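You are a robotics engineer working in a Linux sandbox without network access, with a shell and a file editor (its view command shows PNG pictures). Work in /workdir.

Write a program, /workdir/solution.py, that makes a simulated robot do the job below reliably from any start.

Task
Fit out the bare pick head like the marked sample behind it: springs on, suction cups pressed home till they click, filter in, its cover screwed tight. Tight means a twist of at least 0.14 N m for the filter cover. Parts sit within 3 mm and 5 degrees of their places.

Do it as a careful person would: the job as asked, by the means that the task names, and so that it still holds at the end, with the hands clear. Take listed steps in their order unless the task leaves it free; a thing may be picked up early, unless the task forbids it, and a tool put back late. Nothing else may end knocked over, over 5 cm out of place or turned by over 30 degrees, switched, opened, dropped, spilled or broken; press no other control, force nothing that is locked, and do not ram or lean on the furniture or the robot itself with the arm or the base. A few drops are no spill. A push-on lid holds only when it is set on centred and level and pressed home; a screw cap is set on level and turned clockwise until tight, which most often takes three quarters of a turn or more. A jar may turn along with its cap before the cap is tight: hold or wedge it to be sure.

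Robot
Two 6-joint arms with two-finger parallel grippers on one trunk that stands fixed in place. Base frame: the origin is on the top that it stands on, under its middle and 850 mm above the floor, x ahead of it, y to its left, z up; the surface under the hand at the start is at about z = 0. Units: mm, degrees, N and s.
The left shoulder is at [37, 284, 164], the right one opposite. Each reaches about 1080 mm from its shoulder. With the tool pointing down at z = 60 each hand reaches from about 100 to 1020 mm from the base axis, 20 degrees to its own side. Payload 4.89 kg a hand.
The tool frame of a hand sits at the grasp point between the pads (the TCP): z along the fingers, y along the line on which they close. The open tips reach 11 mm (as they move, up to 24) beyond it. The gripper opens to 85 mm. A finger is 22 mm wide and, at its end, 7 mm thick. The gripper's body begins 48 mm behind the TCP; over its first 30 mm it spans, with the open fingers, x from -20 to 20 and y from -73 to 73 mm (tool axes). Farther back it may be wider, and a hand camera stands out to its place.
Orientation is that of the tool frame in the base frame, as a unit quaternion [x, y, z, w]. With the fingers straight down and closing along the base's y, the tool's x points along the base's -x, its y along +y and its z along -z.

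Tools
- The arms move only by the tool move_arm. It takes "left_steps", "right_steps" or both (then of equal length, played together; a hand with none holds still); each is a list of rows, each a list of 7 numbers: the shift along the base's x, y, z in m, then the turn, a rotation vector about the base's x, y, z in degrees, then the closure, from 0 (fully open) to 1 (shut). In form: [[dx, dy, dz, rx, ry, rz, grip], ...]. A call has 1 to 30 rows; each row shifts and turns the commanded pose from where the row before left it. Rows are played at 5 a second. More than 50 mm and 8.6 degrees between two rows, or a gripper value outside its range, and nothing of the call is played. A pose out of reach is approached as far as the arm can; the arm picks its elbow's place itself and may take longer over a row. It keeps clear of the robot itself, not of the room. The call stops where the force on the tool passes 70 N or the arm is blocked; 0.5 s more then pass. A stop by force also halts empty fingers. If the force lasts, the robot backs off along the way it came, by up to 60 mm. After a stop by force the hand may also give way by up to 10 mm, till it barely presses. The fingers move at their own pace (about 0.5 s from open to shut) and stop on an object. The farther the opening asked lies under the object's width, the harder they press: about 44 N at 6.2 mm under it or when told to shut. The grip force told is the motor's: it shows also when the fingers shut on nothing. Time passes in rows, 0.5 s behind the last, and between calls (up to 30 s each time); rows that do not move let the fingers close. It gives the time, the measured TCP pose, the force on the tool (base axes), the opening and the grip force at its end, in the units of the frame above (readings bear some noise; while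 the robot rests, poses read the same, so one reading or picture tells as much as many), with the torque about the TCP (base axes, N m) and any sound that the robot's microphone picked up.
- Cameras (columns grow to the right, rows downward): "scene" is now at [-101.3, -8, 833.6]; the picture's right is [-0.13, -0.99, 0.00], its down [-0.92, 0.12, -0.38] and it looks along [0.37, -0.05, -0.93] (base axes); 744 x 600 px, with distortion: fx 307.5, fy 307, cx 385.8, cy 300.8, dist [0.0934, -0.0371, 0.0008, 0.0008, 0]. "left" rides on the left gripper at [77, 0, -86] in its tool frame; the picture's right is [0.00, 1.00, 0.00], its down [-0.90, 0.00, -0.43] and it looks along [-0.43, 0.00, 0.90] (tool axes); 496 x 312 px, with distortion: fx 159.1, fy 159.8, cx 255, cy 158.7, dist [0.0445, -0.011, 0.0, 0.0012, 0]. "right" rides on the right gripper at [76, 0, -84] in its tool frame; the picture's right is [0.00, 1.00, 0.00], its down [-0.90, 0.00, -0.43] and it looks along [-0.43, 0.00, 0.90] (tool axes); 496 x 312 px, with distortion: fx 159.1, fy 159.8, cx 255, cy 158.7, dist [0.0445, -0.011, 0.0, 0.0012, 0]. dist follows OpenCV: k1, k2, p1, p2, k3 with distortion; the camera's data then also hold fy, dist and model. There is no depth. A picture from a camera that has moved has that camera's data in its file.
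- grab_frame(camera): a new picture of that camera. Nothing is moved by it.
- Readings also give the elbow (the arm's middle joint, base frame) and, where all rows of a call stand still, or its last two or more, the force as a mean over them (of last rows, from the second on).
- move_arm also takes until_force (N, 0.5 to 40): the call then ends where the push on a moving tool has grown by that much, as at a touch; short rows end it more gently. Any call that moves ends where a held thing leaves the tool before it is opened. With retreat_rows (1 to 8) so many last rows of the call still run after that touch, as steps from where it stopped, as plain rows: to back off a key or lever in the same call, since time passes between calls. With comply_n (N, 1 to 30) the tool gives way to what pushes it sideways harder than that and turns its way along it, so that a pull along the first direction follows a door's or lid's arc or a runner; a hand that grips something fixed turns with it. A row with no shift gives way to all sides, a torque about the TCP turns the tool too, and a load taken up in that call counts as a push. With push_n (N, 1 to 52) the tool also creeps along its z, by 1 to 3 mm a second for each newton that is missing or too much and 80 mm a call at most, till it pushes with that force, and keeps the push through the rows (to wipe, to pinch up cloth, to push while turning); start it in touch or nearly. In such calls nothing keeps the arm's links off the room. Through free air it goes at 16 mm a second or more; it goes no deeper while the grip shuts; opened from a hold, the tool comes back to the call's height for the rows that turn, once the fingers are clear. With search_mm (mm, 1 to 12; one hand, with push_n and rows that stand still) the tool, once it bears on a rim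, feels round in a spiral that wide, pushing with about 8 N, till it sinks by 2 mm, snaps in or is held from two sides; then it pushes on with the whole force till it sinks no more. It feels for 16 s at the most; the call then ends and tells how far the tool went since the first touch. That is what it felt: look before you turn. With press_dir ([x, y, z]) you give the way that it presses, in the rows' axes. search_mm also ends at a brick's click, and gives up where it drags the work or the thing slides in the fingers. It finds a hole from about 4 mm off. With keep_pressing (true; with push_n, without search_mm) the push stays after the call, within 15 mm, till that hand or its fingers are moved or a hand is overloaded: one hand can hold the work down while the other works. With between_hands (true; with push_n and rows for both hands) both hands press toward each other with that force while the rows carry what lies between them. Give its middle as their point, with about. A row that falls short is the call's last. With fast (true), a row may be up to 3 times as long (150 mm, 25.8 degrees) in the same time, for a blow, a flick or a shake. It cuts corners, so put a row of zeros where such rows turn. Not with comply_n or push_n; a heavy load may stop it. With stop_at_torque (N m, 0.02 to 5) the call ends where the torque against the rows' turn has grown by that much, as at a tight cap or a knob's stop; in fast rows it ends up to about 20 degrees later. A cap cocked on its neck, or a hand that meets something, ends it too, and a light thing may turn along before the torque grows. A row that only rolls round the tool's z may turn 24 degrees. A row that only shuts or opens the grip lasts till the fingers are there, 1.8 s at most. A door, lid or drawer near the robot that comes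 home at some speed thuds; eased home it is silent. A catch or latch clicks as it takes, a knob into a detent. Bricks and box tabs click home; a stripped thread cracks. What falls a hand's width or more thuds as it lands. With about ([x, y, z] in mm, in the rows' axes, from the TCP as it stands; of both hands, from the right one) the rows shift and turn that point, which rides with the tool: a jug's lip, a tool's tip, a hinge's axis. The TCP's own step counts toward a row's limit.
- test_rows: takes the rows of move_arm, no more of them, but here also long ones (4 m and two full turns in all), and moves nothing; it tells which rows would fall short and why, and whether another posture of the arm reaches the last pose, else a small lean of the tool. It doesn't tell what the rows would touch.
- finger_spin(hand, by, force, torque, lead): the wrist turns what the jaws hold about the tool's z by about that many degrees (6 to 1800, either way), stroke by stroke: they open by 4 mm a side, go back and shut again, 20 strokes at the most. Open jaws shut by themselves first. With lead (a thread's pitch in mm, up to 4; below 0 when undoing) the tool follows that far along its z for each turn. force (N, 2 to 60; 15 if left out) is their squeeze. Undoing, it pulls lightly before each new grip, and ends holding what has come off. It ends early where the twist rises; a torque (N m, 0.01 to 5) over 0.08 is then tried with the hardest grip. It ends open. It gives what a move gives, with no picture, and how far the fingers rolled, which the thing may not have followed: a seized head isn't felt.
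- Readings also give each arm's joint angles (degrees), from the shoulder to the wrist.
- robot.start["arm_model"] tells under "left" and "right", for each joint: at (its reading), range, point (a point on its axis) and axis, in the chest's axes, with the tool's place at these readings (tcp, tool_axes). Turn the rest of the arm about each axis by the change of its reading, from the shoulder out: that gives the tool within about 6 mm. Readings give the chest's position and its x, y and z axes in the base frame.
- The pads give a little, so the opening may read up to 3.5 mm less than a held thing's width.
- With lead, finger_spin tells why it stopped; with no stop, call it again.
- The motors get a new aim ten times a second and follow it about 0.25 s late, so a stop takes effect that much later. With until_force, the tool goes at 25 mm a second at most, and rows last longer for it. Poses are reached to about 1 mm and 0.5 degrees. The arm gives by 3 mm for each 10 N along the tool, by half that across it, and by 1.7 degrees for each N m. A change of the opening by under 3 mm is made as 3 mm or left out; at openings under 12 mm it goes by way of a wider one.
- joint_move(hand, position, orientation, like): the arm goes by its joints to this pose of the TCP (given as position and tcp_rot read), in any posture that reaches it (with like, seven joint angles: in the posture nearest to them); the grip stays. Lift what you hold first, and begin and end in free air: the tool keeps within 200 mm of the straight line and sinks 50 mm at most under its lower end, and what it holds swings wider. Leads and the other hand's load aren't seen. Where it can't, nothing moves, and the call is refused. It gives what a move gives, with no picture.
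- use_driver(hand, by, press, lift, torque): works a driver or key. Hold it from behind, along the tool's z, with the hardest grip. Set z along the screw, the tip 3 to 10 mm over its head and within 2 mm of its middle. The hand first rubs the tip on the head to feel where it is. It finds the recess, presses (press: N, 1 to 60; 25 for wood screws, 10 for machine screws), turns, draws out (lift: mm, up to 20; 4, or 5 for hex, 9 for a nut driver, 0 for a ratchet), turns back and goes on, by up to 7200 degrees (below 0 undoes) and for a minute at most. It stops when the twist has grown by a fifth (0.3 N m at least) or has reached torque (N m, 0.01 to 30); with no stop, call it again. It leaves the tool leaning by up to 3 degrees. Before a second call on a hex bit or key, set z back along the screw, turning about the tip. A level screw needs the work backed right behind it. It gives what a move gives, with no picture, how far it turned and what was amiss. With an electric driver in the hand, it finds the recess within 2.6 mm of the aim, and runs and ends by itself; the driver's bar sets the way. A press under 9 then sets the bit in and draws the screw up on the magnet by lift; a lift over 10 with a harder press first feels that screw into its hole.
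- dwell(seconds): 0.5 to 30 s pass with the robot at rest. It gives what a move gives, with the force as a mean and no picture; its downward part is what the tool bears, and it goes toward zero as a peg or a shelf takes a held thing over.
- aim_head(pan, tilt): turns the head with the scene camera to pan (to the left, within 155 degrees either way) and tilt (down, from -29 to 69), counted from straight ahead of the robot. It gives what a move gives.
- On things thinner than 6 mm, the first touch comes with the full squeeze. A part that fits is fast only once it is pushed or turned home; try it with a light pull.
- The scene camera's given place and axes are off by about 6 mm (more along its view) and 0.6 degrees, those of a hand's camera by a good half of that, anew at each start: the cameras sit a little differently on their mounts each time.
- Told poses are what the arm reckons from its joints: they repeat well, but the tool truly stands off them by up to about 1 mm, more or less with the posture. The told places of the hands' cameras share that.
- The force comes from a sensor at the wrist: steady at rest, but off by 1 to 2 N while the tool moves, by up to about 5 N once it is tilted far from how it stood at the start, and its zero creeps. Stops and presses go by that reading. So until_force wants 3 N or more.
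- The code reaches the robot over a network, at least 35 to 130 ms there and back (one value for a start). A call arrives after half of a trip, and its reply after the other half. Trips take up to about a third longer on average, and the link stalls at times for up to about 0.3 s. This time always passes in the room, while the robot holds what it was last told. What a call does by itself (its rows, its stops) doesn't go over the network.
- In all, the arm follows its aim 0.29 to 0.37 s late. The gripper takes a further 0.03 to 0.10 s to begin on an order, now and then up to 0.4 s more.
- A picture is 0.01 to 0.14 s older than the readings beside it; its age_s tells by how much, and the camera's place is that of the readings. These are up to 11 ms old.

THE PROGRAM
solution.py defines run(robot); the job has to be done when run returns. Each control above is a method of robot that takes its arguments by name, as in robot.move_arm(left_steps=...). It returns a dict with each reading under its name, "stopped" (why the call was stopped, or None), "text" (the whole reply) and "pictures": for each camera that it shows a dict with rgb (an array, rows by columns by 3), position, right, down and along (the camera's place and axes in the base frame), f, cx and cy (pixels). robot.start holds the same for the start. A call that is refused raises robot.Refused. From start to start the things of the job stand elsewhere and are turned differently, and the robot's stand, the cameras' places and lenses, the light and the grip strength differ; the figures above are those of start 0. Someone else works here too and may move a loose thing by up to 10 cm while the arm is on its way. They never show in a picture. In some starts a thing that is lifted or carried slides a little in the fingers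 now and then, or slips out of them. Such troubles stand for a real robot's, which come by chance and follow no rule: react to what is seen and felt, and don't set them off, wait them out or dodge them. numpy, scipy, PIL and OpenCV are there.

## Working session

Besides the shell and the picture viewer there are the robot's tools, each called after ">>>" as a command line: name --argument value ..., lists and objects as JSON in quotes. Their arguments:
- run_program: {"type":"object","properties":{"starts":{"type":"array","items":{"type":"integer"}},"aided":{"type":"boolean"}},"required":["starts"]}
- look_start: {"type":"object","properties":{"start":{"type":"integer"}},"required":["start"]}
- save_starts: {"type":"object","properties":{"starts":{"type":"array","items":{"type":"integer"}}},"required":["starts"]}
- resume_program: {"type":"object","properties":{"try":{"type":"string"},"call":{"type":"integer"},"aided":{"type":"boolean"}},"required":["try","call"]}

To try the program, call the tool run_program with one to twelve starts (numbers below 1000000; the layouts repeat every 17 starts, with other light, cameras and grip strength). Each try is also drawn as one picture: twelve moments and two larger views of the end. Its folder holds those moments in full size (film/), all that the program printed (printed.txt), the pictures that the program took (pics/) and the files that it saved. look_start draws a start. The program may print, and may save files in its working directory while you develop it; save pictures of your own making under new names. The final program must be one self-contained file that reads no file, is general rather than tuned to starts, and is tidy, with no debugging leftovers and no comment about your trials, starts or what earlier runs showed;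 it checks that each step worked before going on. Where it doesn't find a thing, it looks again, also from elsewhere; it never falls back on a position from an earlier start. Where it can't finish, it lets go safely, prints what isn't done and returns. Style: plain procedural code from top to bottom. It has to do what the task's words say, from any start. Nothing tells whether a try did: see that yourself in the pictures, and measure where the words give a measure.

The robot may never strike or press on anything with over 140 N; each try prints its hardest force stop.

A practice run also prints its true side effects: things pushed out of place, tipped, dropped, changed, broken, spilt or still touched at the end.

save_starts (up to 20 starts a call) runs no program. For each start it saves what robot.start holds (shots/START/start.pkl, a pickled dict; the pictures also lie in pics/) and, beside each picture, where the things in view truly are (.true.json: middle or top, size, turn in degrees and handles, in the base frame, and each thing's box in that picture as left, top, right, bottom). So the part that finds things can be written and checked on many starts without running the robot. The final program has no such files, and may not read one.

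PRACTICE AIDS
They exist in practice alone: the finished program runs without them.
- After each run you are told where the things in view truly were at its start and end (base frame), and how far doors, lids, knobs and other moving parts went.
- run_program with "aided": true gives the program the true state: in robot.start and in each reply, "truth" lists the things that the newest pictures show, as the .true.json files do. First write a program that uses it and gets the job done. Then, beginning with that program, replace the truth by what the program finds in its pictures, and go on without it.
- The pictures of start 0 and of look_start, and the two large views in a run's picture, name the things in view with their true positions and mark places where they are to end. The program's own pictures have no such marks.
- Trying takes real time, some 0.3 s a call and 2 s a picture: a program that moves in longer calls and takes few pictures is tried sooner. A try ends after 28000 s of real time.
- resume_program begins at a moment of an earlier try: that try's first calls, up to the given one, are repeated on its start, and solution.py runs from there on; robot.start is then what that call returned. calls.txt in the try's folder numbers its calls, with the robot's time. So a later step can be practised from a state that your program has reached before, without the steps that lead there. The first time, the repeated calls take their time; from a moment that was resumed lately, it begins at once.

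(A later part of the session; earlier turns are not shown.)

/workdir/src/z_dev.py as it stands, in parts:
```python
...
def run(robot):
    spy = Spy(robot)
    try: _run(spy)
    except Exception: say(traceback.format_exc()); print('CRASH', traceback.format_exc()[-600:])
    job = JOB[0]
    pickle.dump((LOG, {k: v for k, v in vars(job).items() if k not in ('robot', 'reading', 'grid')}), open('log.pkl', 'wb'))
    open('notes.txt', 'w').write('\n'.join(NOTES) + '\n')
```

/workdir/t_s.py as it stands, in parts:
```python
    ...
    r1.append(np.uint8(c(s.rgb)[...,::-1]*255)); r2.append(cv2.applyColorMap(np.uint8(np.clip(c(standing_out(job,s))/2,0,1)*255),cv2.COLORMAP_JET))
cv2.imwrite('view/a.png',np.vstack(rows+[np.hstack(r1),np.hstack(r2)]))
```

>>> run_program --starts '[102,103,104,105,106,107,108,109,110]'

```text
start 102: the program ran to its end; ended at 799 s after 479 calls; force stops 0; side effects: none; picture: runs/062_start102/film.png
truly, at the start (base frame, mm): spindle spring middle [135.0, 232.0, 23.0], turned -55.0 degrees; spindle spring middle [165.0, 177.0, 23.0], turned 103.0 degrees; filter cartridge middle [410.0, -25.0, 13.0], turned -93.0 degrees; suction cup middle [123.0, -98.0, 10.0], turned 52.0 degrees; suction cup middle [127.0, -205.0, 10.0], turned -121.0 degrees; filter cover middle [283.0, -233.0, 19.0], turned -87.0 degrees; main switch middle [528.0, -295.0, 66.0], turned to 90.0 degrees (shut 0.0, open 90.0); start button middle [462.0, -295.0, 62.0], slid to -0.0 (shut 0.0, open 4.0); copper contact middle [500.0, 354.0, 5.0], turned 81.0 degrees; copper contact middle [470.0, 354.0, 5.0], turned 97.0 degrees; copper contact middle [440.0, 356.0, 5.0], turned 81.0 degrees; copper contact middle [500.0, 388.0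, 5.0], turned -95.0 degrees; copper contact middle [470.0, 389.0, 5.0], turned -81.0 degrees; copper contact middle [440.0, 390.0, 5.0], turned -92.0 degrees; speed dial middle [528.0, -375.0, 66.0], turned to 0.0 degrees (shut -60.0, open 60.0); blue parts tray middle [470.0, 405.0, 14.0], turned -90.0 degrees
truly, at the end (base frame, mm): spindle spring middle [276.0, 25.0, 43.0], turned -55.0 degrees; spindle spring middle [275.0, 77.0, 43.0], turned -84.0 degrees; spindle spring middle [275.0, -27.0, 43.0], turned 60.0 degrees; filter cartridge middle [275.0, -79.0, 48.0], turned -92.0 degrees; suction cup middle [275.0, 26.0, 68.0], turned 59.0 degrees; suction cup middle [275.0, -26.0, 68.0], turned -92.0 degrees; suction cup middle [275.0, 78.0, 68.0], turned 153.0 degrees; filter cover middle [275.0, -78.0, 48.0], turned -50.0 degrees; emergency stop middle [460.0, -560.0, 78.0], slid to 0.0 (shut 0.0, open 8.0); parts scale tare button middle [394.0, -995.0, 19.0], slid to -0.0 (shut 0.0, open 2.0)
truly, parts that move: main switch turns from 0 (shut) to 90 (open) degrees: 90 at the start, 90 to 90 on the way, 90 at the end; start button slides from 0 (shut) to 4 (open) mm: -0 at the start, -0 to -0 on the way, -0 at the end; speed dial turns from -60 (shut) to 60 (open) degrees: 0 at the start, 0 to 0 on the way, 0 at the end; stop button slides from 0 (shut) to 4 (open) mm: -0 at the start, -0 to -0 on the way, -0 at the end; emergency stop slides from 0 (shut) to 8 (open) mm: 0 at the start, 0 to 0 on the way, 0 at the end; zero button slides from 0 (shut) to 4 (open) mm: -0 at the start, -0 to -0 on the way, -0 at the end; direction switch turns from -45 (shut) to 45 (open) degrees: 45 at the start, 45 to 45 on the way, 45 at the end; hood lamp switch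 turns from 0 (shut) to 90 (open) degrees: 90 at the start, 90 to 90 on the way, 90 at the end
the cup is not in the fingers; trying again

start 103: the program ran to its end; ended at 665 s after 437 calls; force stops 0; side effects: none; picture: runs/062_start103/film.png
truly, at the start (base frame, mm): spindle spring middle [300.0, 289.0, 23.0], turned -85.0 degrees; spindle spring middle [293.0, 241.0, 23.0], turned 44.0 degrees; filter cartridge middle [116.0, 220.0, 13.0], turned 110.0 degrees; suction cup middle [176.0, -160.0, 10.0], turned -90.0 degrees; suction cup middle [318.0, -220.0, 10.0], turned -71.0 degrees; suction cup middle [237.0, -124.0, 10.0], turned -97.0 degrees; filter cover middle [353.0, -81.0, 19.0], turned -92.0 degrees; main switch middle [528.0, -245.0, 66.0], turned to 90.0 degrees (shut 0.0, open 90.0); start button middle [462.0, -245.0, 62.0], slid to -0.0 (shut 0.0, open 4.0); tarnished contact middle [465.0, -75.0, 5.0], turned 80.0 degrees; yellow rework tray middle [450.0, -90.0, 14.0], turned -90.0 degrees; tarnished contact middle [465.0, -41.0, 5.0], turned -95.0 degrees; copper contact middle [500.0, 404.0, 5.0], turned 81.0 degrees; copper contact middle [500.0, 438.0, 5.0], turned -95.0 degrees; tarnished contact middle [430.0, -107.0, 5.0], turned -90.0 degrees; tarnished contact middle [438.0, -139.0, 5.0], turned 86.0 degrees
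truly, at the end (base frame, mm): spindle spring middle [275.0, 24.0, 43.0], turned 0.0 degrees; spindle spring middle [275.0, 128.0, 43.0], turned -86.0 degrees; spindle spring middle [275.0, 75.0, 43.0], turned -1.0 degrees; filter cartridge middle [275.0, -29.0, 48.0], turned 110.0 degrees; suction cup middle [275.0, 75.0, 68.0], turned -90.0 degrees; suction cup middle [275.0, 127.0, 68.0], turned -24.0 degrees; suction cup middle [275.0, 23.0, 68.0], turned -75.0 degrees; filter cover middle [275.0, -29.0, 48.0], turned -53.0 degrees; parts scale tare button middle [394.0, -945.0, 19.0], slid to -0.0 (shut 0.0, open 2.0); parts scale middle [480.0, -890.0, 9.0], turned -90.0 degrees
truly, parts that move: main switch turns from 0 (shut) to 90 (open) degrees: 90 at the start, 90 to 90 on the way, 90 at the end; start button slides from 0 (shut) to 4 (open) mm: -0 at the start, -0 to -0 on the way, -0 at the end; stop button slides from 0 (shut) to 4 (open) mm: -0 at the start, -0 to -0 on the way, -0 at the end; speed dial turns from -60 (shut) to 60 (open) degrees: 0 at the start, 0 to 0 on the way, 0 at the end; direction switch turns from -45 (shut) to 45 (open) degrees: 45 at the start, 45 to 45 on the way, 45 at the end; zero button slides from 0 (shut) to 4 (open) mm: -0 at the start, -0 to -0 on the way, -0 at the end; emergency stop slides from 0 (shut) to 8 (open) mm: 0 at the start, 0 to 0 on the way, 0 at the end; hood lamp switch turns from 0 (shut) to 90 (open) degrees: 90 at the start, 90 to 90 on the way, 90 at the end
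the cup is not in the fingers; trying again

start 104: the program ran to its end; ended at 567 s after 374 calls; force stops 0; side effects: none; picture: runs/062_start104/film.png
truly, at the start (base frame, mm): spindle spring middle [202.0, 249.0, 23.0], turned -91.0 degrees; spindle spring middle [204.0, 169.0, 23.0], turned 138.0 degrees; spindle spring middle [123.0, 49.0, 15.0], turned 18.0 degrees; filter cartridge middle [341.0, -47.0, 13.0], turned 27.0 degrees; suction cup middle [149.0, -114.0, 10.0], turned 137.0 degrees; suction cup middle [120.0, -193.0, 10.0], turned -127.0 degrees; filter cover middle [334.0, -191.0, 19.0], turned -156.0 degrees; direction switch middle [528.0, -455.0, 66.0], turned to 45.0 degrees (shut -45.0, open 45.0); speed dial middle [528.0, -375.0, 66.0], turned to 0.0 degrees (shut -60.0, open 60.0); main switch middle [528.0, -295.0, 66.0], turned to 90.0 degrees (shut 0.0, open 90.0); zero button middle [462.0, -455.0, 62.0], slid to -0.0 (shut 0.0, open 4.0); stop button middle [462.0, -375.0, 62.0], slid to -0.0 (shut 0.0, open 4.0); hood lamp switch middle [528.0, -560.0, 66.0], turned to 90.0 degrees (shut 0.0, open 90.0); start button middle [462.0, -295.0, 62.0], slid to -0.0 (shut 0.0, open 4.0); emergency stop middle [460.0, -560.0, 78.0], slid to 0.0 (shut 0.0, open 8.0); copper contact middle [500.0, 354.0, 5.0], turned 81.0 degrees
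truly, at the end (base frame, mm): spindle spring middle [274.0, 26.0, 43.0], turned -150.0 degrees; spindle spring middle [274.0, 77.0, 43.0], turned 108.0 degrees; spindle spring middle [275.0, -27.0, 43.0], turned 65.0 degrees; filter cartridge middle [274.0, -78.0, 48.0], turned 72.0 degrees; suction cup middle [275.0, 26.0, 68.0], turned 138.0 degrees; suction cup middle [275.0, 78.0, 68.0], turned -126.0 degrees; suction cup middle [275.0, -26.0, 68.0], turned -47.0 degrees; filter cover middle [275.0, -78.0, 48.0], turned -118.0 degrees; emergency stop middle [460.0, -560.0, 78.0], slid to 0.0 (shut 0.0, open 8.0); parts scale tare button middle [394.0, -995.0, 19.0], slid to -0.0 (shut 0.0, open 2.0)
truly, parts that move: direction switch turns from -45 (shut) to 45 (open) degrees: 45 at the start, 45 to 45 on the way, 45 at the end; speed dial turns from -60 (shut) to 60 (open) degrees: 0 at the start, 0 to 0 on the way, 0 at the end; main switch turns from 0 (shut) to 90 (open) degrees: 90 at the start, 90 to 90 on the way, 90 at the end; zero button slides from 0 (shut) to 4 (open) mm: -0 at the start, -0 to -0 on the way, -0 at the end; stop button slides from 0 (shut) to 4 (open) mm: -0 at the start, -0 to -0 on the way, -0 at the end; hood lamp switch turns from 0 (shut) to 90 (open) degrees: 90 at the start, 90 to 90 on the way, 90 at the end; start button slides from 0 (shut) to 4 (open) mm: -0 at the start, -0 to -0 on the way, -0 at the end; emergency stop slides from 0 (shut) to 8 (open) mm: 0 at the start, 0 to 0 on the way, 0 at the end

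start 105: the program ran to its end; ended at 757 s after 462 calls; force stops 0; side effects: none; picture: runs/062_start105/film.png
truly, at the start (base frame, mm): spindle spring middle [257.0, 447.0, 15.0], turned 155.0 degrees; spindle spring middle [135.0, 195.0, 23.0], turned -91.0 degrees; filter cartridge middle [361.0, 389.0, 13.0], turned 165.0 degrees; suction cup middle [115.0, -43.0, 10.0], turned -96.0 degrees; suction cup middle [221.0, -132.0, 10.0], turned -93.0 degrees; suction cup middle [301.0, -121.0, 10.0], turned -72.0 degrees; filter cover middle [352.0, -179.0, 19.0], turned -25.0 degrees; copper contact middle [440.0, 503.0, 5.0], turned -84.0 degrees; copper contact middle [440.0, 471.0, 5.0], turned 86.0 degrees; copper contact middle [440.0, 440.0, 5.0], turned -92.0 degrees; copper contact middle [470.0, 506.0, 5.0], turned -80.0 degrees; copper contact middle [470.0, 471.0, 5.0], turned 85.0 degrees; blue parts tray middle [470.0, 455.0, 14.0], turned -90.0 degrees; copper contact middle [470.0, 439.0, 5.0], turned -81.0 degrees; copper contact middle [440.0, 406.0, 5.0], turned 81.0 degrees; copper contact middle [500.0, 505.0, 5.0], turned -90.0 degrees
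truly, at the end (base frame, mm): spindle spring middle [275.0, 24.0, 43.0], turned -179.0 degrees; filter cartridge middle [274.0, -28.0, 48.0], turned 87.0 degrees; suction cup middle [275.0, 128.0, 68.0], turned -167.0 degrees; suction cup middle [275.0, 24.0, 68.0], turned -76.0 degrees; suction cup middle [275.0, 76.0, 68.0], turned -62.0 degrees; filter cover middle [275.0, -28.0, 48.0], turned 9.0 degrees; parts scale tare button middle [394.0, -945.0, 19.0], slid to -0.0 (shut 0.0, open 2.0); parts scale middle [480.0, -890.0, 9.0], turned -90.0 degrees
truly, parts that move: start button slides from 0 (shut) to 4 (open) mm: -0 at the start, -0 to -0 on the way, -0 at the end; main switch turns from 0 (shut) to 90 (open) degrees: 90 at the start, 90 to 90 on the way, 90 at the end; stop button slides from 0 (shut) to 4 (open) mm: -0 at the start, -0 to -0 on the way, -0 at the end; speed dial turns from -60 (shut) to 60 (open) degrees: 0 at the start, 0 to 0 on the way, 0 at the end; direction switch turns from -45 (shut) to 45 (open) degrees: 45 at the start, 45 to 45 on the way, 45 at the end; zero button slides from 0 (shut) to 4 (open) mm: -0 at the start, -0 to -0 on the way, -0 at the end; emergency stop slides from 0 (shut) to 8 (open) mm: 0 at the start, 0 to 0 on the way, 0 at the end; hood lamp switch turns from 0 (shut) to 90 (open) degrees: 90 at the start, 90 to 90 on the way, 90 at the end
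the cup is not in the fingers; trying again

start 106: the program ran to its end; ended at 663 s after 425 calls; force stops 0; side effects: none; picture: runs/062_start106/film.png
truly, at the start (base frame, mm): spindle spring middle [239.0, 260.0, 23.0], turned -114.0 degrees; spindle spring middle [217.0, 204.0, 23.0], turned -105.0 degrees; spindle spring middle [203.0, 177.0, 23.0], turned -114.0 degrees; filter cartridge middle [314.0, 189.0, 13.0], turned -94.0 degrees; suction cup middle [186.0, -106.0, 10.0], turned -123.0 degrees; suction cup middle [236.0, -235.0, 10.0], turned -96.0 degrees; suction cup middle [199.0, -247.0, 10.0], turned 103.0 degrees; filter cover middle [271.0, -189.0, 19.0], turned 171.0 degrees; main switch middle [528.0, -295.0, 66.0], turned to 90.0 degrees (shut 0.0, open 90.0); start button middle [462.0, -295.0, 62.0], slid to -0.0 (shut 0.0, open 4.0); speed dial middle [528.0, -375.0, 66.0], turned to 0.0 degrees (shut -60.0, open 60.0); copper contact middle [500.0, 354.0, 5.0], turned 81.0 degrees; copper contact middle [500.0, 388.0, 5.0], turned -95.0 degrees; copper contact middle [500.0, 421.0, 5.0], turned 81.0 degrees; stop button middle [462.0, -375.0, 62.0], slid to -0.0 (shut 0.0, open 4.0); copper contact middle [470.0, 354.0, 5.0], turned 97.0 degrees
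truly, at the end (base frame, mm): spindle spring middle [274.0, -26.0, 43.0], turned 174.0 degrees; spindle spring middle [274.0, 25.0, 43.0], turned -134.0 degrees; spindle spring middle [274.0, 78.0, 43.0], turned -84.0 degrees; filter cartridge middle [275.0, -79.0, 48.0], turned -142.0 degrees; suction cup middle [275.0, 26.0, 68.0], turned -123.0 degrees; suction cup middle [275.0, 78.0, 68.0], turned -63.0 degrees; suction cup middle [275.0, -26.0, 68.0], turned 147.0 degrees; filter cover middle [275.0, -78.0, 48.0], turned -152.0 degrees; emergency stop middle [460.0, -560.0, 78.0], slid to 0.0 (shut 0.0, open 8.0); parts scale tare button middle [394.0, -995.0, 19.0], slid to -0.0 (shut 0.0, open 2.0)
truly, parts that move: main switch turns from 0 (shut) to 90 (open) degrees: 90 at the start, 90 to 90 on the way, 90 at the end; start button slides from 0 (shut) to 4 (open) mm: -0 at the start, -0 to -0 on the way, -0 at the end; speed dial turns from -60 (shut) to 60 (open) degrees: 0 at the start, 0 to 0 on the way, 0 at the end; stop button slides from 0 (shut) to 4 (open) mm: -0 at the start, -0 to -0 on the way, -0 at the end; emergency stop slides from 0 (shut) to 8 (open) mm: 0 at the start, 0 to 0 on the way, 0 at the end; zero button slides from 0 (shut) to 4 (open) mm: -0 at the start, -0 to -0 on the way, -0 at the end; direction switch turns from -45 (shut) to 45 (open) degrees: 45 at the start, 45 to 45 on the way, 45 at the end; hood lamp switch turns from 0 (shut) to 90 (open) degrees: 90 at the start, 90 to 90 on the way, 90 at the end
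the filter has slipped out of the fingers; trying again

start 107: the program ran to its end; ended at 597 s after 383 calls; force stops 0; side effects: none; picture: runs/062_start107/film.png
truly, at the start (base frame, mm): spindle spring middle [331.0, 257.0, 23.0], turned -96.0 degrees; spindle spring middle [309.0, 227.0, 23.0], turned -78.0 degrees; spindle spring middle [233.0, 150.0, 15.0], turned -71.0 degrees; filter cartridge middle [150.0, 7.0, 13.0], turned 173.0 degrees; suction cup middle [207.0, -198.0, 10.0], turned -53.0 degrees; suction cup middle [279.0, -241.0, 10.0], turned -82.0 degrees; suction cup middle [262.0, -163.0, 10.0], turned 55.0 degrees; filter cover middle [186.0, -121.0, 19.0], turned -106.0 degrees; main switch middle [528.0, -295.0, 66.0], turned to 90.0 degrees (shut 0.0, open 90.0); start button middle [462.0, -295.0, 62.0], slid to -0.0 (shut 0.0, open 4.0); tarnished contact middle [465.0, -125.0, 5.0], turned 80.0 degrees; yellow rework tray middle [450.0, -140.0, 14.0], turned -90.0 degrees; copper contact middle [500.0, 354.0, 5.0], turned 81.0 degrees; tarnished contact middle [465.0, -91.0, 5.0], turned -95.0 degrees; speed dial middle [528.0, -375.0, 66.0], turned to 0.0 degrees (shut -60.0, open 60.0); tarnished contact middle [438.0, -189.0, 5.0], turned 86.0 degrees
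truly, at the end (base frame, mm): spindle spring middle [275.0, 78.0, 43.0], turned 174.0 degrees; spindle spring middle [275.0, 25.0, 43.0], turned -125.0 degrees; spindle spring middle [275.0, -27.0, 43.0], turned -115.0 degrees; filter cartridge middle [275.0, -78.0, 48.0], turned 173.0 degrees; suction cup middle [275.0, -26.0, 68.0], turned -15.0 degrees; suction cup middle [275.0, 78.0, 68.0], turned -60.0 degrees; suction cup middle [275.0, 26.0, 68.0], turned 60.0 degrees; filter cover middle [275.0, -78.0, 48.0], turned -99.0 degrees; emergency stop middle [460.0, -560.0, 78.0], slid to 0.0 (shut 0.0, open 8.0); parts scale tare button middle [394.0, -995.0, 19.0], slid to -0.0 (shut 0.0, open 2.0)
truly, parts that move: main switch turns from 0 (shut) to 90 (open) degrees: 90 at the start, 90 to 90 on the way, 90 at the end; start button slides from 0 (shut) to 4 (open) mm: -0 at the start, -0 to -0 on the way, -0 at the end; speed dial turns from -60 (shut) to 60 (open) degrees: 0 at the start, 0 to 0 on the way, 0 at the end; emergency stop slides from 0 (shut) to 8 (open) mm: 0 at the start, 0 to 0 on the way, 0 at the end; stop button slides from 0 (shut) to 4 (open) mm: -0 at the start, -0 to -0 on the way, -0 at the end; zero button slides from 0 (shut) to 4 (open) mm: -0 at the start, -0 to -0 on the way, -0 at the end; direction switch turns from -45 (shut) to 45 (open) degrees: 45 at the start, 45 to 45 on the way, 45 at the end; hood lamp switch turns from 0 (shut) to 90 (open) degrees: 90 at the start, 90 to 90 on the way, 90 at the end

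start 108: the program ran to its end; ended at 630 s after 384 calls; force stops 0; side effects: none; picture: runs/062_start108/film.png
truly, at the start (base frame, mm): spindle spring middle [138.0, 228.0, 23.0], turned -13.0 degrees; spindle spring middle [172.0, 211.0, 23.0], turned -66.0 degrees; filter cartridge middle [311.0, 3.0, 13.0], turned -19.0 degrees; suction cup middle [138.0, 3.0, 10.0], turned -81.0 degrees; suction cup middle [103.0, -154.0, 10.0], turned -123.0 degrees; suction cup middle [197.0, -271.0, 10.0], turned -85.0 degrees; filter cover middle [264.0, -214.0, 19.0], turned -107.0 degrees; tarnished contact middle [415.0, -41.0, 5.0], turned -95.0 degrees; tarnished contact middle [415.0, -75.0, 5.0], turned 80.0 degrees; yellow rework tray middle [400.0, -90.0, 14.0], turned -90.0 degrees; tarnished contact middle [380.0, -107.0, 5.0], turned -90.0 degrees; copper contact middle [625.0, -19.0, 7.0], turned -91.0 degrees; copper contact middle [450.0, 404.0, 5.0], turned 81.0 degrees; copper contact middle [450.0, 438.0, 5.0], turned -95.0 degrees; copper contact middle [450.0, 471.0, 5.0], turned 81.0 degrees; copper contact middle [420.0, 404.0, 5.0], turned 97.0 degrees
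truly, at the end (base frame, mm): spindle spring middle [225.0, 24.0, 43.0], turned -10.0 degrees; spindle spring middle [225.0, 76.0, 43.0], turned -59.0 degrees; spindle spring middle [225.0, 128.0, 43.0], turned -111.0 degrees; filter cartridge middle [225.0, -27.0, 48.0], turned -50.0 degrees; suction cup middle [225.0, 128.0, 68.0], turned 42.0 degrees; suction cup middle [225.0, 76.0, 68.0], turned -154.0 degrees; suction cup middle [225.0, 24.0, 68.0], turned -22.0 degrees; filter cover middle [225.0, -28.0, 47.0], turned -76.0 degrees; parts scale tare button middle [344.0, -945.0, 19.0], slid to -0.0 (shut 0.0, open 2.0); parts scale middle [430.0, -890.0, 9.0], turned -90.0 degrees; emergency stop middle [410.0, -510.0, 78.0], slid to 0.0 (shut 0.0, open 8.0); steel parts dish middle [210.0, -1090.0, 21.0], turned -90.0 degrees
truly, parts that move: start button slides from 0 (shut) to 4 (open) mm: -0 at the start, -0 to -0 on the way, -0 at the end; main switch turns from 0 (shut) to 90 (open) degrees: 90 at the start, 90 to 90 on the way, 90 at the end; emergency stop slides from 0 (shut) to 8 (open) mm: 0 at the start, 0 to 0 on the way, 0 at the end; stop button slides from 0 (shut) to 4 (open) mm: -0 at the start, -0 to -0 on the way, -0 at the end; speed dial turns from -60 (shut) to 60 (open) degrees: 0 at the start, 0 to 0 on the way, 0 at the end; direction switch turns from -45 (shut) to 45 (open) degrees: 45 at the start, 45 to 45 on the way, 45 at the end; zero button slides from 0 (shut) to 4 (open) mm: -0 at the start, -0 to -0 on the way, -0 at the end; hood lamp switch turns from 0 (shut) to 90 (open) degrees: 90 at the start, 90 to 90 on the way, 90 at the end

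start 109: the program ran to its end; ended at 656 s after 381 calls; force stops 0; side effects: none; picture: runs/062_start109/film.png
truly, at the start (base frame, mm): spindle spring middle [253.0, 354.0, 15.0], turned 110.0 degrees; spindle spring middle [295.0, 236.0, 23.0], turned -74.0 degrees; spindle spring middle [316.0, 151.0, 7.0], turned 16.0 degrees; filter cartridge middle [183.0, 227.0, 13.0], turned 169.0 degrees; suction cup middle [159.0, -126.0, 10.0], turned -59.0 degrees; suction cup middle [259.0, -260.0, 10.0], turned 42.0 degrees; filter cover middle [332.0, -207.0, 19.0], turned -99.0 degrees; main switch middle [528.0, -295.0, 66.0], turned to 90.0 degrees (shut 0.0, open 90.0); start button middle [462.0, -295.0, 62.0], slid to -0.0 (shut 0.0, open 4.0); speed dial middle [528.0, -375.0, 66.0], turned to 0.0 degrees (shut -60.0, open 60.0); copper contact middle [675.0, -69.0, 7.0], turned -91.0 degrees; stop button middle [462.0, -375.0, 62.0], slid to -0.0 (shut 0.0, open 4.0); tarnished contact middle [465.0, -125.0, 5.0], turned 80.0 degrees; yellow rework tray middle [450.0, -140.0, 14.0], turned -90.0 degrees; tarnished contact middle [438.0, -189.0, 5.0], turned 86.0 degrees; tarnished contact middle [465.0, -91.0, 5.0], turned -95.0 degrees
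truly, at the end (base frame, mm): spindle spring middle [275.0, 25.0, 43.0], turned 20.0 degrees; spindle spring middle [275.0, 78.0, 43.0], turned -102.0 degrees; spindle spring middle [275.0, -27.0, 43.0], turned 56.0 degrees; filter cartridge middle [275.0, -79.0, 48.0], turned 140.0 degrees; suction cup middle [275.0, -26.0, 68.0], turned -45.0 degrees; suction cup middle [275.0, 78.0, 68.0], turned 88.0 degrees; suction cup middle [275.0, 26.0, 68.0], turned -72.0 degrees; filter cover middle [275.0, -78.0, 48.0], turned -61.0 degrees; emergency stop middle [460.0, -560.0, 78.0], slid to 0.0 (shut 0.0, open 8.0); parts scale tare button middle [394.0, -995.0, 19.0], slid to -0.0 (shut 0.0, open 2.0)
truly, parts that move: main switch turns from 0 (shut) to 90 (open) degrees: 90 at the start, 90 to 90 on the way, 90 at the end; start button slides from 0 (shut) to 4 (open) mm: -0 at the start, -0 to -0 on the way, -0 at the end; speed dial turns from -60 (shut) to 60 (open) degrees: 0 at the start, 0 to 0 on the way, 0 at the end; stop button slides from 0 (shut) to 4 (open) mm: -0 at the start, -0 to -0 on the way, -0 at the end; direction switch turns from -45 (shut) to 45 (open) degrees: 45 at the start, 45 to 45 on the way, 45 at the end; zero button slides from 0 (shut) to 4 (open) mm: -0 at the start, -0 to -0 on the way, -0 at the end; emergency stop slides from 0 (shut) to 8 (open) mm: 0 at the start, 0 to 0 on the way, 0 at the end; hood lamp switch turns from 0 (shut) to 90 (open) degrees: 90 at the start, 90 to 90 on the way, 90 at the end

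start 110: the program ran to its end; ended at 594 s after 389 calls; force stops 0; side effects: none; picture: runs/062_start110/film.png
truly, at the start (base frame, mm): spindle spring middle [192.0, 263.0, 15.0], turned 158.0 degrees; spindle spring middle [179.0, 153.0, 23.0], turned -74.0 degrees; spindle spring middle [184.0, 101.0, 23.0], turned 10.0 degrees; filter cartridge middle [266.0, 317.0, 13.0], turned -126.0 degrees; suction cup middle [306.0, -218.0, 10.0], turned -68.0 degrees; suction cup middle [97.0, -180.0, 10.0], turned -72.0 degrees; suction cup middle [240.0, -239.0, 10.0], turned -101.0 degrees; filter cover middle [166.0, -189.0, 19.0], turned 68.0 degrees; speed dial middle [528.0, -375.0, 66.0], turned to 0.0 degrees (shut -60.0, open 60.0); main switch middle [528.0, -295.0, 66.0], turned to 90.0 degrees (shut 0.0, open 90.0); stop button middle [462.0, -375.0, 62.0], slid to -0.0 (shut 0.0, open 4.0); start button middle [462.0, -295.0, 62.0], slid to -0.0 (shut 0.0, open 4.0); direction switch middle [528.0, -455.0, 66.0], turned to 45.0 degrees (shut -45.0, open 45.0); zero button middle [462.0, -455.0, 62.0], slid to -0.0 (shut 0.0, open 4.0); black plastic tray middle [731.0, 50.0, 11.0], turned -91.0 degrees; emergency stop middle [460.0, -560.0, 78.0], slid to 0.0 (shut 0.0, open 8.0)
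truly, at the end (base frame, mm): spindle spring middle [275.0, -26.0, 43.0], turned -110.0 degrees; spindle spring middle [275.0, 25.0, 43.0], turned -91.0 degrees; spindle spring middle [275.0, 77.0, 43.0], turned -4.0 degrees; filter cartridge middle [275.0, -79.0, 48.0], turned 173.0 degrees; suction cup middle [275.0, 78.0, 68.0], turned -34.0 degrees; suction cup middle [275.0, -26.0, 68.0], turned -45.0 degrees; suction cup middle [275.0, 26.0, 68.0], turned -64.0 degrees; filter cover middle [275.0, -78.0, 48.0], turned 95.0 degrees; emergency stop middle [460.0, -560.0, 78.0], slid to 0.0 (shut 0.0, open 8.0); parts scale tare button middle [394.0, -995.0, 19.0], slid to -0.0 (shut 0.0, open 2.0)
truly, parts that move: speed dial turns from -60 (shut) to 60 (open) degrees: 0 at the start, 0 to 0 on the way, 0 at the end; main switch turns from 0 (shut) to 90 (open) degrees: 90 at the start, 90 to 90 on the way, 90 at the end; stop button slides from 0 (shut) to 4 (open) mm: -0 at the start, -0 to -0 on the way, -0 at the end; start button slides from 0 (shut) to 4 (open) mm: -0 at the start, -0 to -0 on the way, -0 at the end; direction switch turns from -45 (shut) to 45 (open) degrees: 45 at the start, 45 to 45 on the way, 45 at the end; zero button slides from 0 (shut) to 4 (open) mm: -0 at the start, -0 to -0 on the way, -0 at the end; emergency stop slides from 0 (shut) to 8 (open) mm: 0 at the start, 0 to 0 on the way, 0 at the end; hood lamp switch turns from 0 (shut) to 90 (open) degrees: 90 at the start, 90 to 90 on the way, 90 at the end
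```

```bash
cd /workdir; grep -B4 -A5 "not in the fingers" runs/061_start54/notes.txt runs/048_start93/notes.txt runs/030_start81/notes.txt runs/030_start82/notes.txt | cut -c1-230 | sed 's/^runs.//; s/notes.txt//'; ls runs/062_start105 runs/062_start105/film
```

```text
061_start54/-     # 221 ['mount'] move_arm stopped in row 10 (right hand): it sank and bears again, or is held from two sides ['heard: snap'] ['the right tool went since the first touch: [1.1, -0.4, -10.3]']
061_start54/- #209-225 t287 mount right 78.0 -> None stops [98, 87, 87]
061_start54/- #225-228 t288 is_on right cup 78.0 -> True dev 
061_start54/-  #228-231 t291 inspect right -> True <cup [114.4 -44.1  10.5] [0. 0. 1.]> at [114.4 -44.1]
061_start54/:   # 236 pick RAISED Mishap('the cup is not in the fingers') 
061_start54/- #241-244 t310 is_on right cup 26.0 -> False dev 
061_start54/- #244-291 t351 survey 1 -> None board ([135.4 240.    8. ] 90.0) spots [(45, -108, 388), (220, -132, 396), (351, -179, 808), (360, 388, 332), (135, 194, 0), (135, 239, 0), (135, 284, 0)]
061_start54/-  #293-296 t370 inspect right -> True <cup [ 221.2 -132.7   10.5] [0. 0. 1.]> at [ 221.2 -132.7]
061_start54/-  #296-303 t384 pick right <cup <cup [ 221.2 -132.7   10.5] [0. 0. 1.]>> -> True <cup [-0.1 -0.  19.4] 0.0> w 12.0 F 23 yaw 30 tilt 0
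061_start54/-  #303-305 t387 carry right 20.5 -> [274.8  75.   87.4] yaw 45 tilt 0
--
048_start93/-     # 168 true in hand spr [-1.   0.1 23.9] tilt 1 model [-1.6 -0.  23.3]
048_start93/- #165-180 t207 mount left -26.0 -> None stops [69, 66]
048_start93/- #180-183 t208 is_on left spring -26.0 -> True dev 
048_start93/-  #185-188 t221 inspect right -> True <cup [  98.6 -180.7   10.5] [0. 0. 1.]> at [  98.6 -180.7]
048_start93/:   # 193 pick RAISED Mishap('the cup is not in the fingers')
048_start93/- #198-201 t239 is_on right cup 78.0 -> False dev 
048_start93/- #201-245 t277 survey 1 -> None board ([177.1 152.9   8. ] 106.0) spots [(80, -103, 396), (240, -240, 396), (306, -218, 412), (167, -189, 916), (266, 315, 336), (189, 109, 0), (177, 152, 0), (164, 196, 0
048_start93/-  #247-250 t292 inspect right -> True <cup [ 306.8 -219.3   10.5] [0. 0. 1.]> at [ 306.8 -219.3]
048_start93/-  #250-259 t307 pick right <cup <cup [ 306.8 -219.3   10.5] [0. 0. 1.]>> -> True <cup [ 0.7 -0.  20.3] 0.0> w 11.9 F 22 yaw 15 tilt -0
048_start93/-  #259-261 t311 carry right 20.5 -> [276.   78.7  88.3] yaw 45 tilt 0
--
030_start81/-     # 244 ['mount'] move_arm stopped in row 10 (right hand): it sank and bears again, or is held from two sides; the commanded pose is now the measured one ['heard: snap']
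030_start81/- #238-247 t320 mount right 26.0 -> None stops [89, 88]
030_start81/- #247-250 t321 is_on right cup 26.0 -> True dev 
030_start81/-  #250-256 t326 inspect right -> True <cup [ 128.  -220.2   10.5] [0. 0. 1.]> at [ 128.  -220.2]
030_start81/:   # 263 pick RAISED Mishap('the cup is not in the fingers')
030_start81/- #266-269 t344 is_on right cup -26.0 -> False dev 
030_start81/- #269-325 t386 survey 1 -> None board ([107.6 209.6   8. ] 126.0) spots [(135, -160, 424), (241, 253, 376), (338, -44, 1024), (134, 173, 0), (107, 209, 0), (81, 246, 0)]
030_start81/-  #327-330 t408 inspect right -> True <cup [ 134.7 -159.4   10.5] [0. 0. 1.]> at [ 134.7 -159.4]
030_start81/-  #330-340 t424 pick right <cup <cup [ 134.7 -159.4   10.5] [0. 0. 1.]>> -> True <cup [-0.6  0.  20.4] 0.0> w 13.2 F 10 yaw 45 tilt -0
030_start81/-  #340-342 t427 carry right 20.5 -> [274.6  73.4  88.4] yaw 60 tilt 0
--
030_start82/-     # 312 ['mount'] move_arm stopped in row 10 (right hand): it sank and bears again, or is held from two sides; the commanded pose is now the measured one ['heard: snap']
030_start82/- #306-315 t408 mount right 26.0 -> None stops [98, 87]
030_start82/- #315-318 t410 is_on right cup 26.0 -> True dev 
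030_start82/-  #318-321 t413 inspect right -> True <cup [ 124.7 -191.2   10.5] [0. 0. 1.]> at [ 124.7 -191.2]
030_start82/:   # 326 pick RAISED Mishap('the cup is not in the fingers')
030_start82/- #329-332 t428 is_on right cup -26.0 -> False dev 
030_start82/- #332-376 t471 survey 1 -> None board ([147.6 232.3   8. ] 58.0) spots [(193, 44, 324), (304, -260, 964), (123, 194, 0), (147, 232, 0), (171, 270, 0)]
030_start82/-  #376-379 t488 inspect left -> True <filter [193.3  44.   13. ] [0. 0. 1.]> at [193.3  44. ]
030_start82/-  #382-385 t503 inspect right -> True <cover [ 303.2 -259.3   19. ] [0. 0. 1.]> at [ 303.2 -259.3]
030_start82/-  #387-391 t514 inspect left -> True None at [123.8 194.1]
runs/062_start105:
calls.txt
film
film.png
pics
printed.txt
solution.py

runs/062_start105/film:
00_0s.png
01_25s.png
02_66s.png
03_89s.png
04_124s.png
05_161s.png
06_228s.png
07_286s.png
08_356s.png
09_457s.png
10_637s.png
11_757s.png
```

View /workdir/runs/062_start105/film.png

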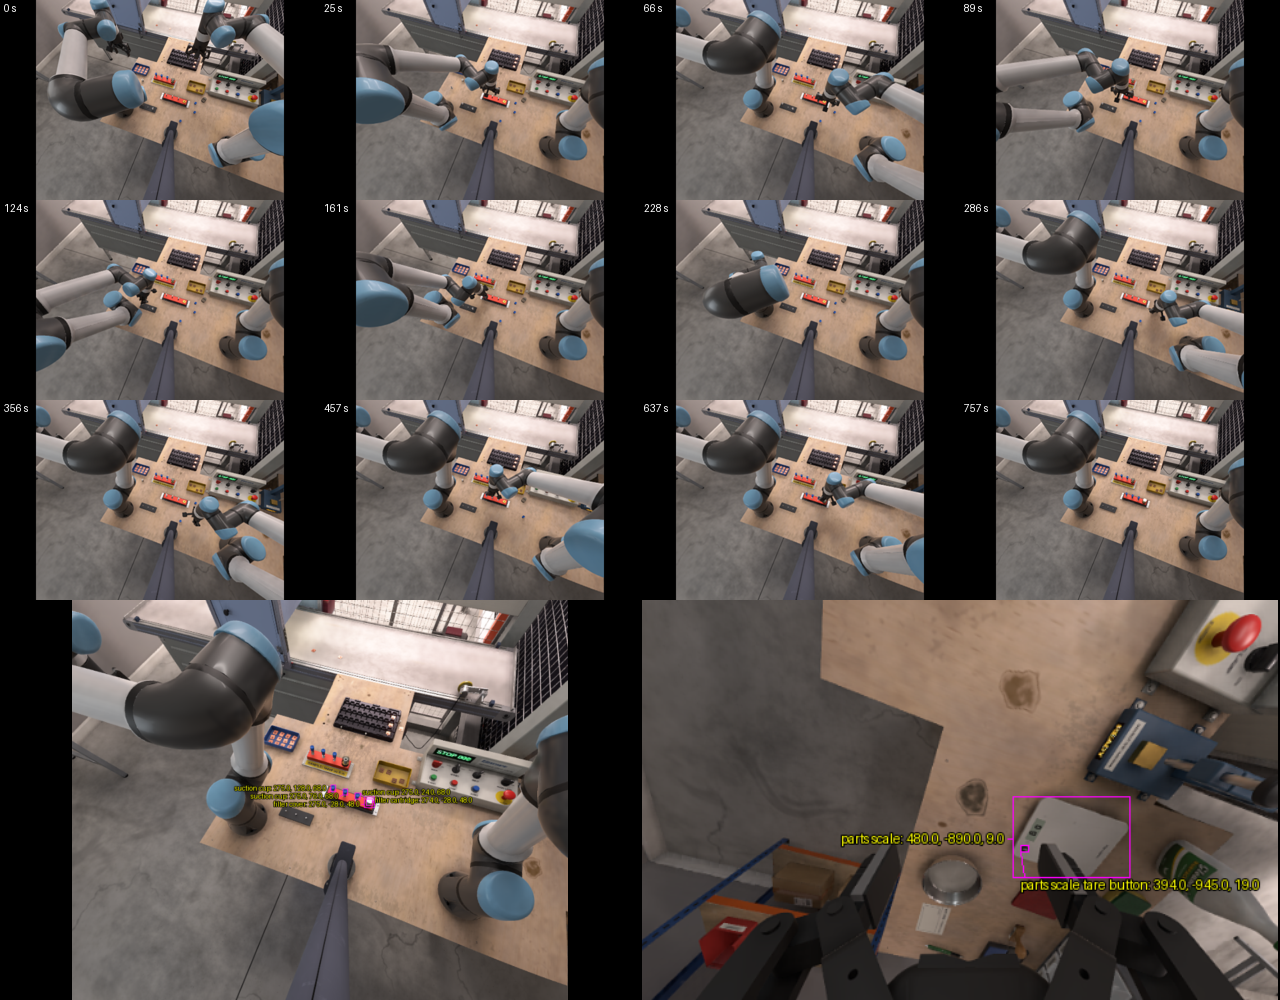

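```bash
cd /workdir; cat > last.py <<'E'
# last.py run ... : the program's last hand picture of each run, enlarged
import sys,glob,cv2,numpy as np
ims=[]
for d in sys.argv[1:]:
    f=sorted(glob.glob('runs/%s/pics/*.png'%d),key=lambda s:int(s.split('/')[-1].split('_')[0]))
    for g in f[-3:-2]+f[-1:]:
        im=cv2.resize(cv2.imread(g)[0:220,80:430],None,fx=2,fy=2,interpolation=cv2.INTER_CUBIC); cv2.putText(im,d+' '+g.split('/')[-1],(4,18),0,0.6,(0,255,0),2); ims.append(im)
cv2.imwrite('view/a.png',np.vstack([np.hstack(ims[i:i+2]) for i in range(0,len(ims),2)]))
E
python last.py 062_start105
```

```text
(no output)
```

View /workdir/view/a.png

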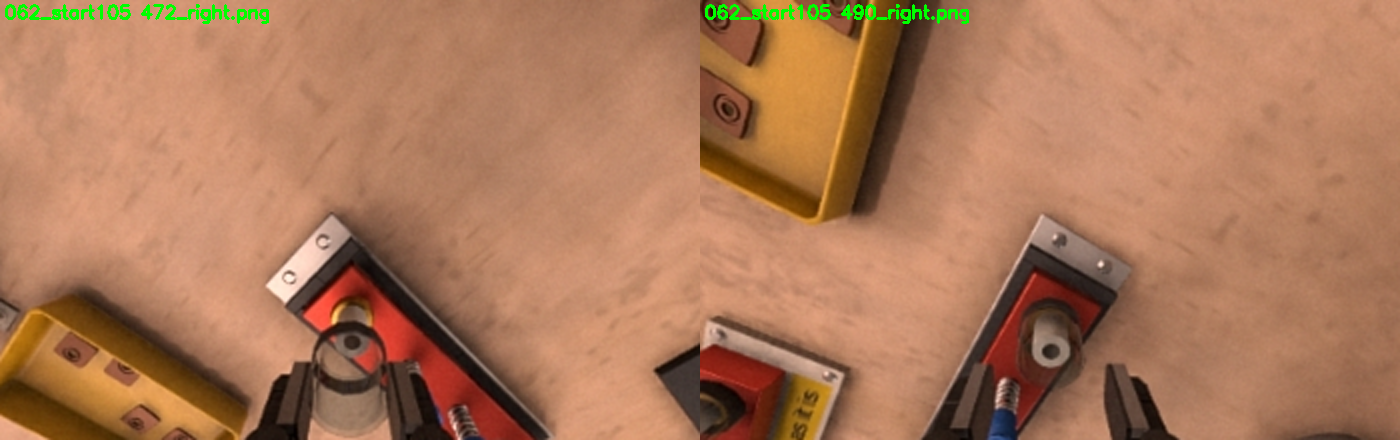

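```bash
cd /workdir; cat > last.py <<'E'
# last.py run ... : late hand pictures of each run that look at all three spindles
import sys,glob,json,cv2,numpy as np
ims=[]
for d in sys.argv[1:]:
    f=sorted(glob.glob('runs/%s/pics/*.png'%d),key=lambda s:int(s.split('/')[-1].split('_')[0]))
    for g in f[-9:]:
        im=cv2.imread(g); cv2.putText(im,g.split('/')[-1],(4,18),0,0.6,(0,255,0),2); ims.append(im)
cv2.imwrite('view/a.png',np.vstack([np.hstack(ims[i:i+3]) for i in range(0,len(ims),3)]))
E
python last.py 062_start105
```

```text
(no output)
```

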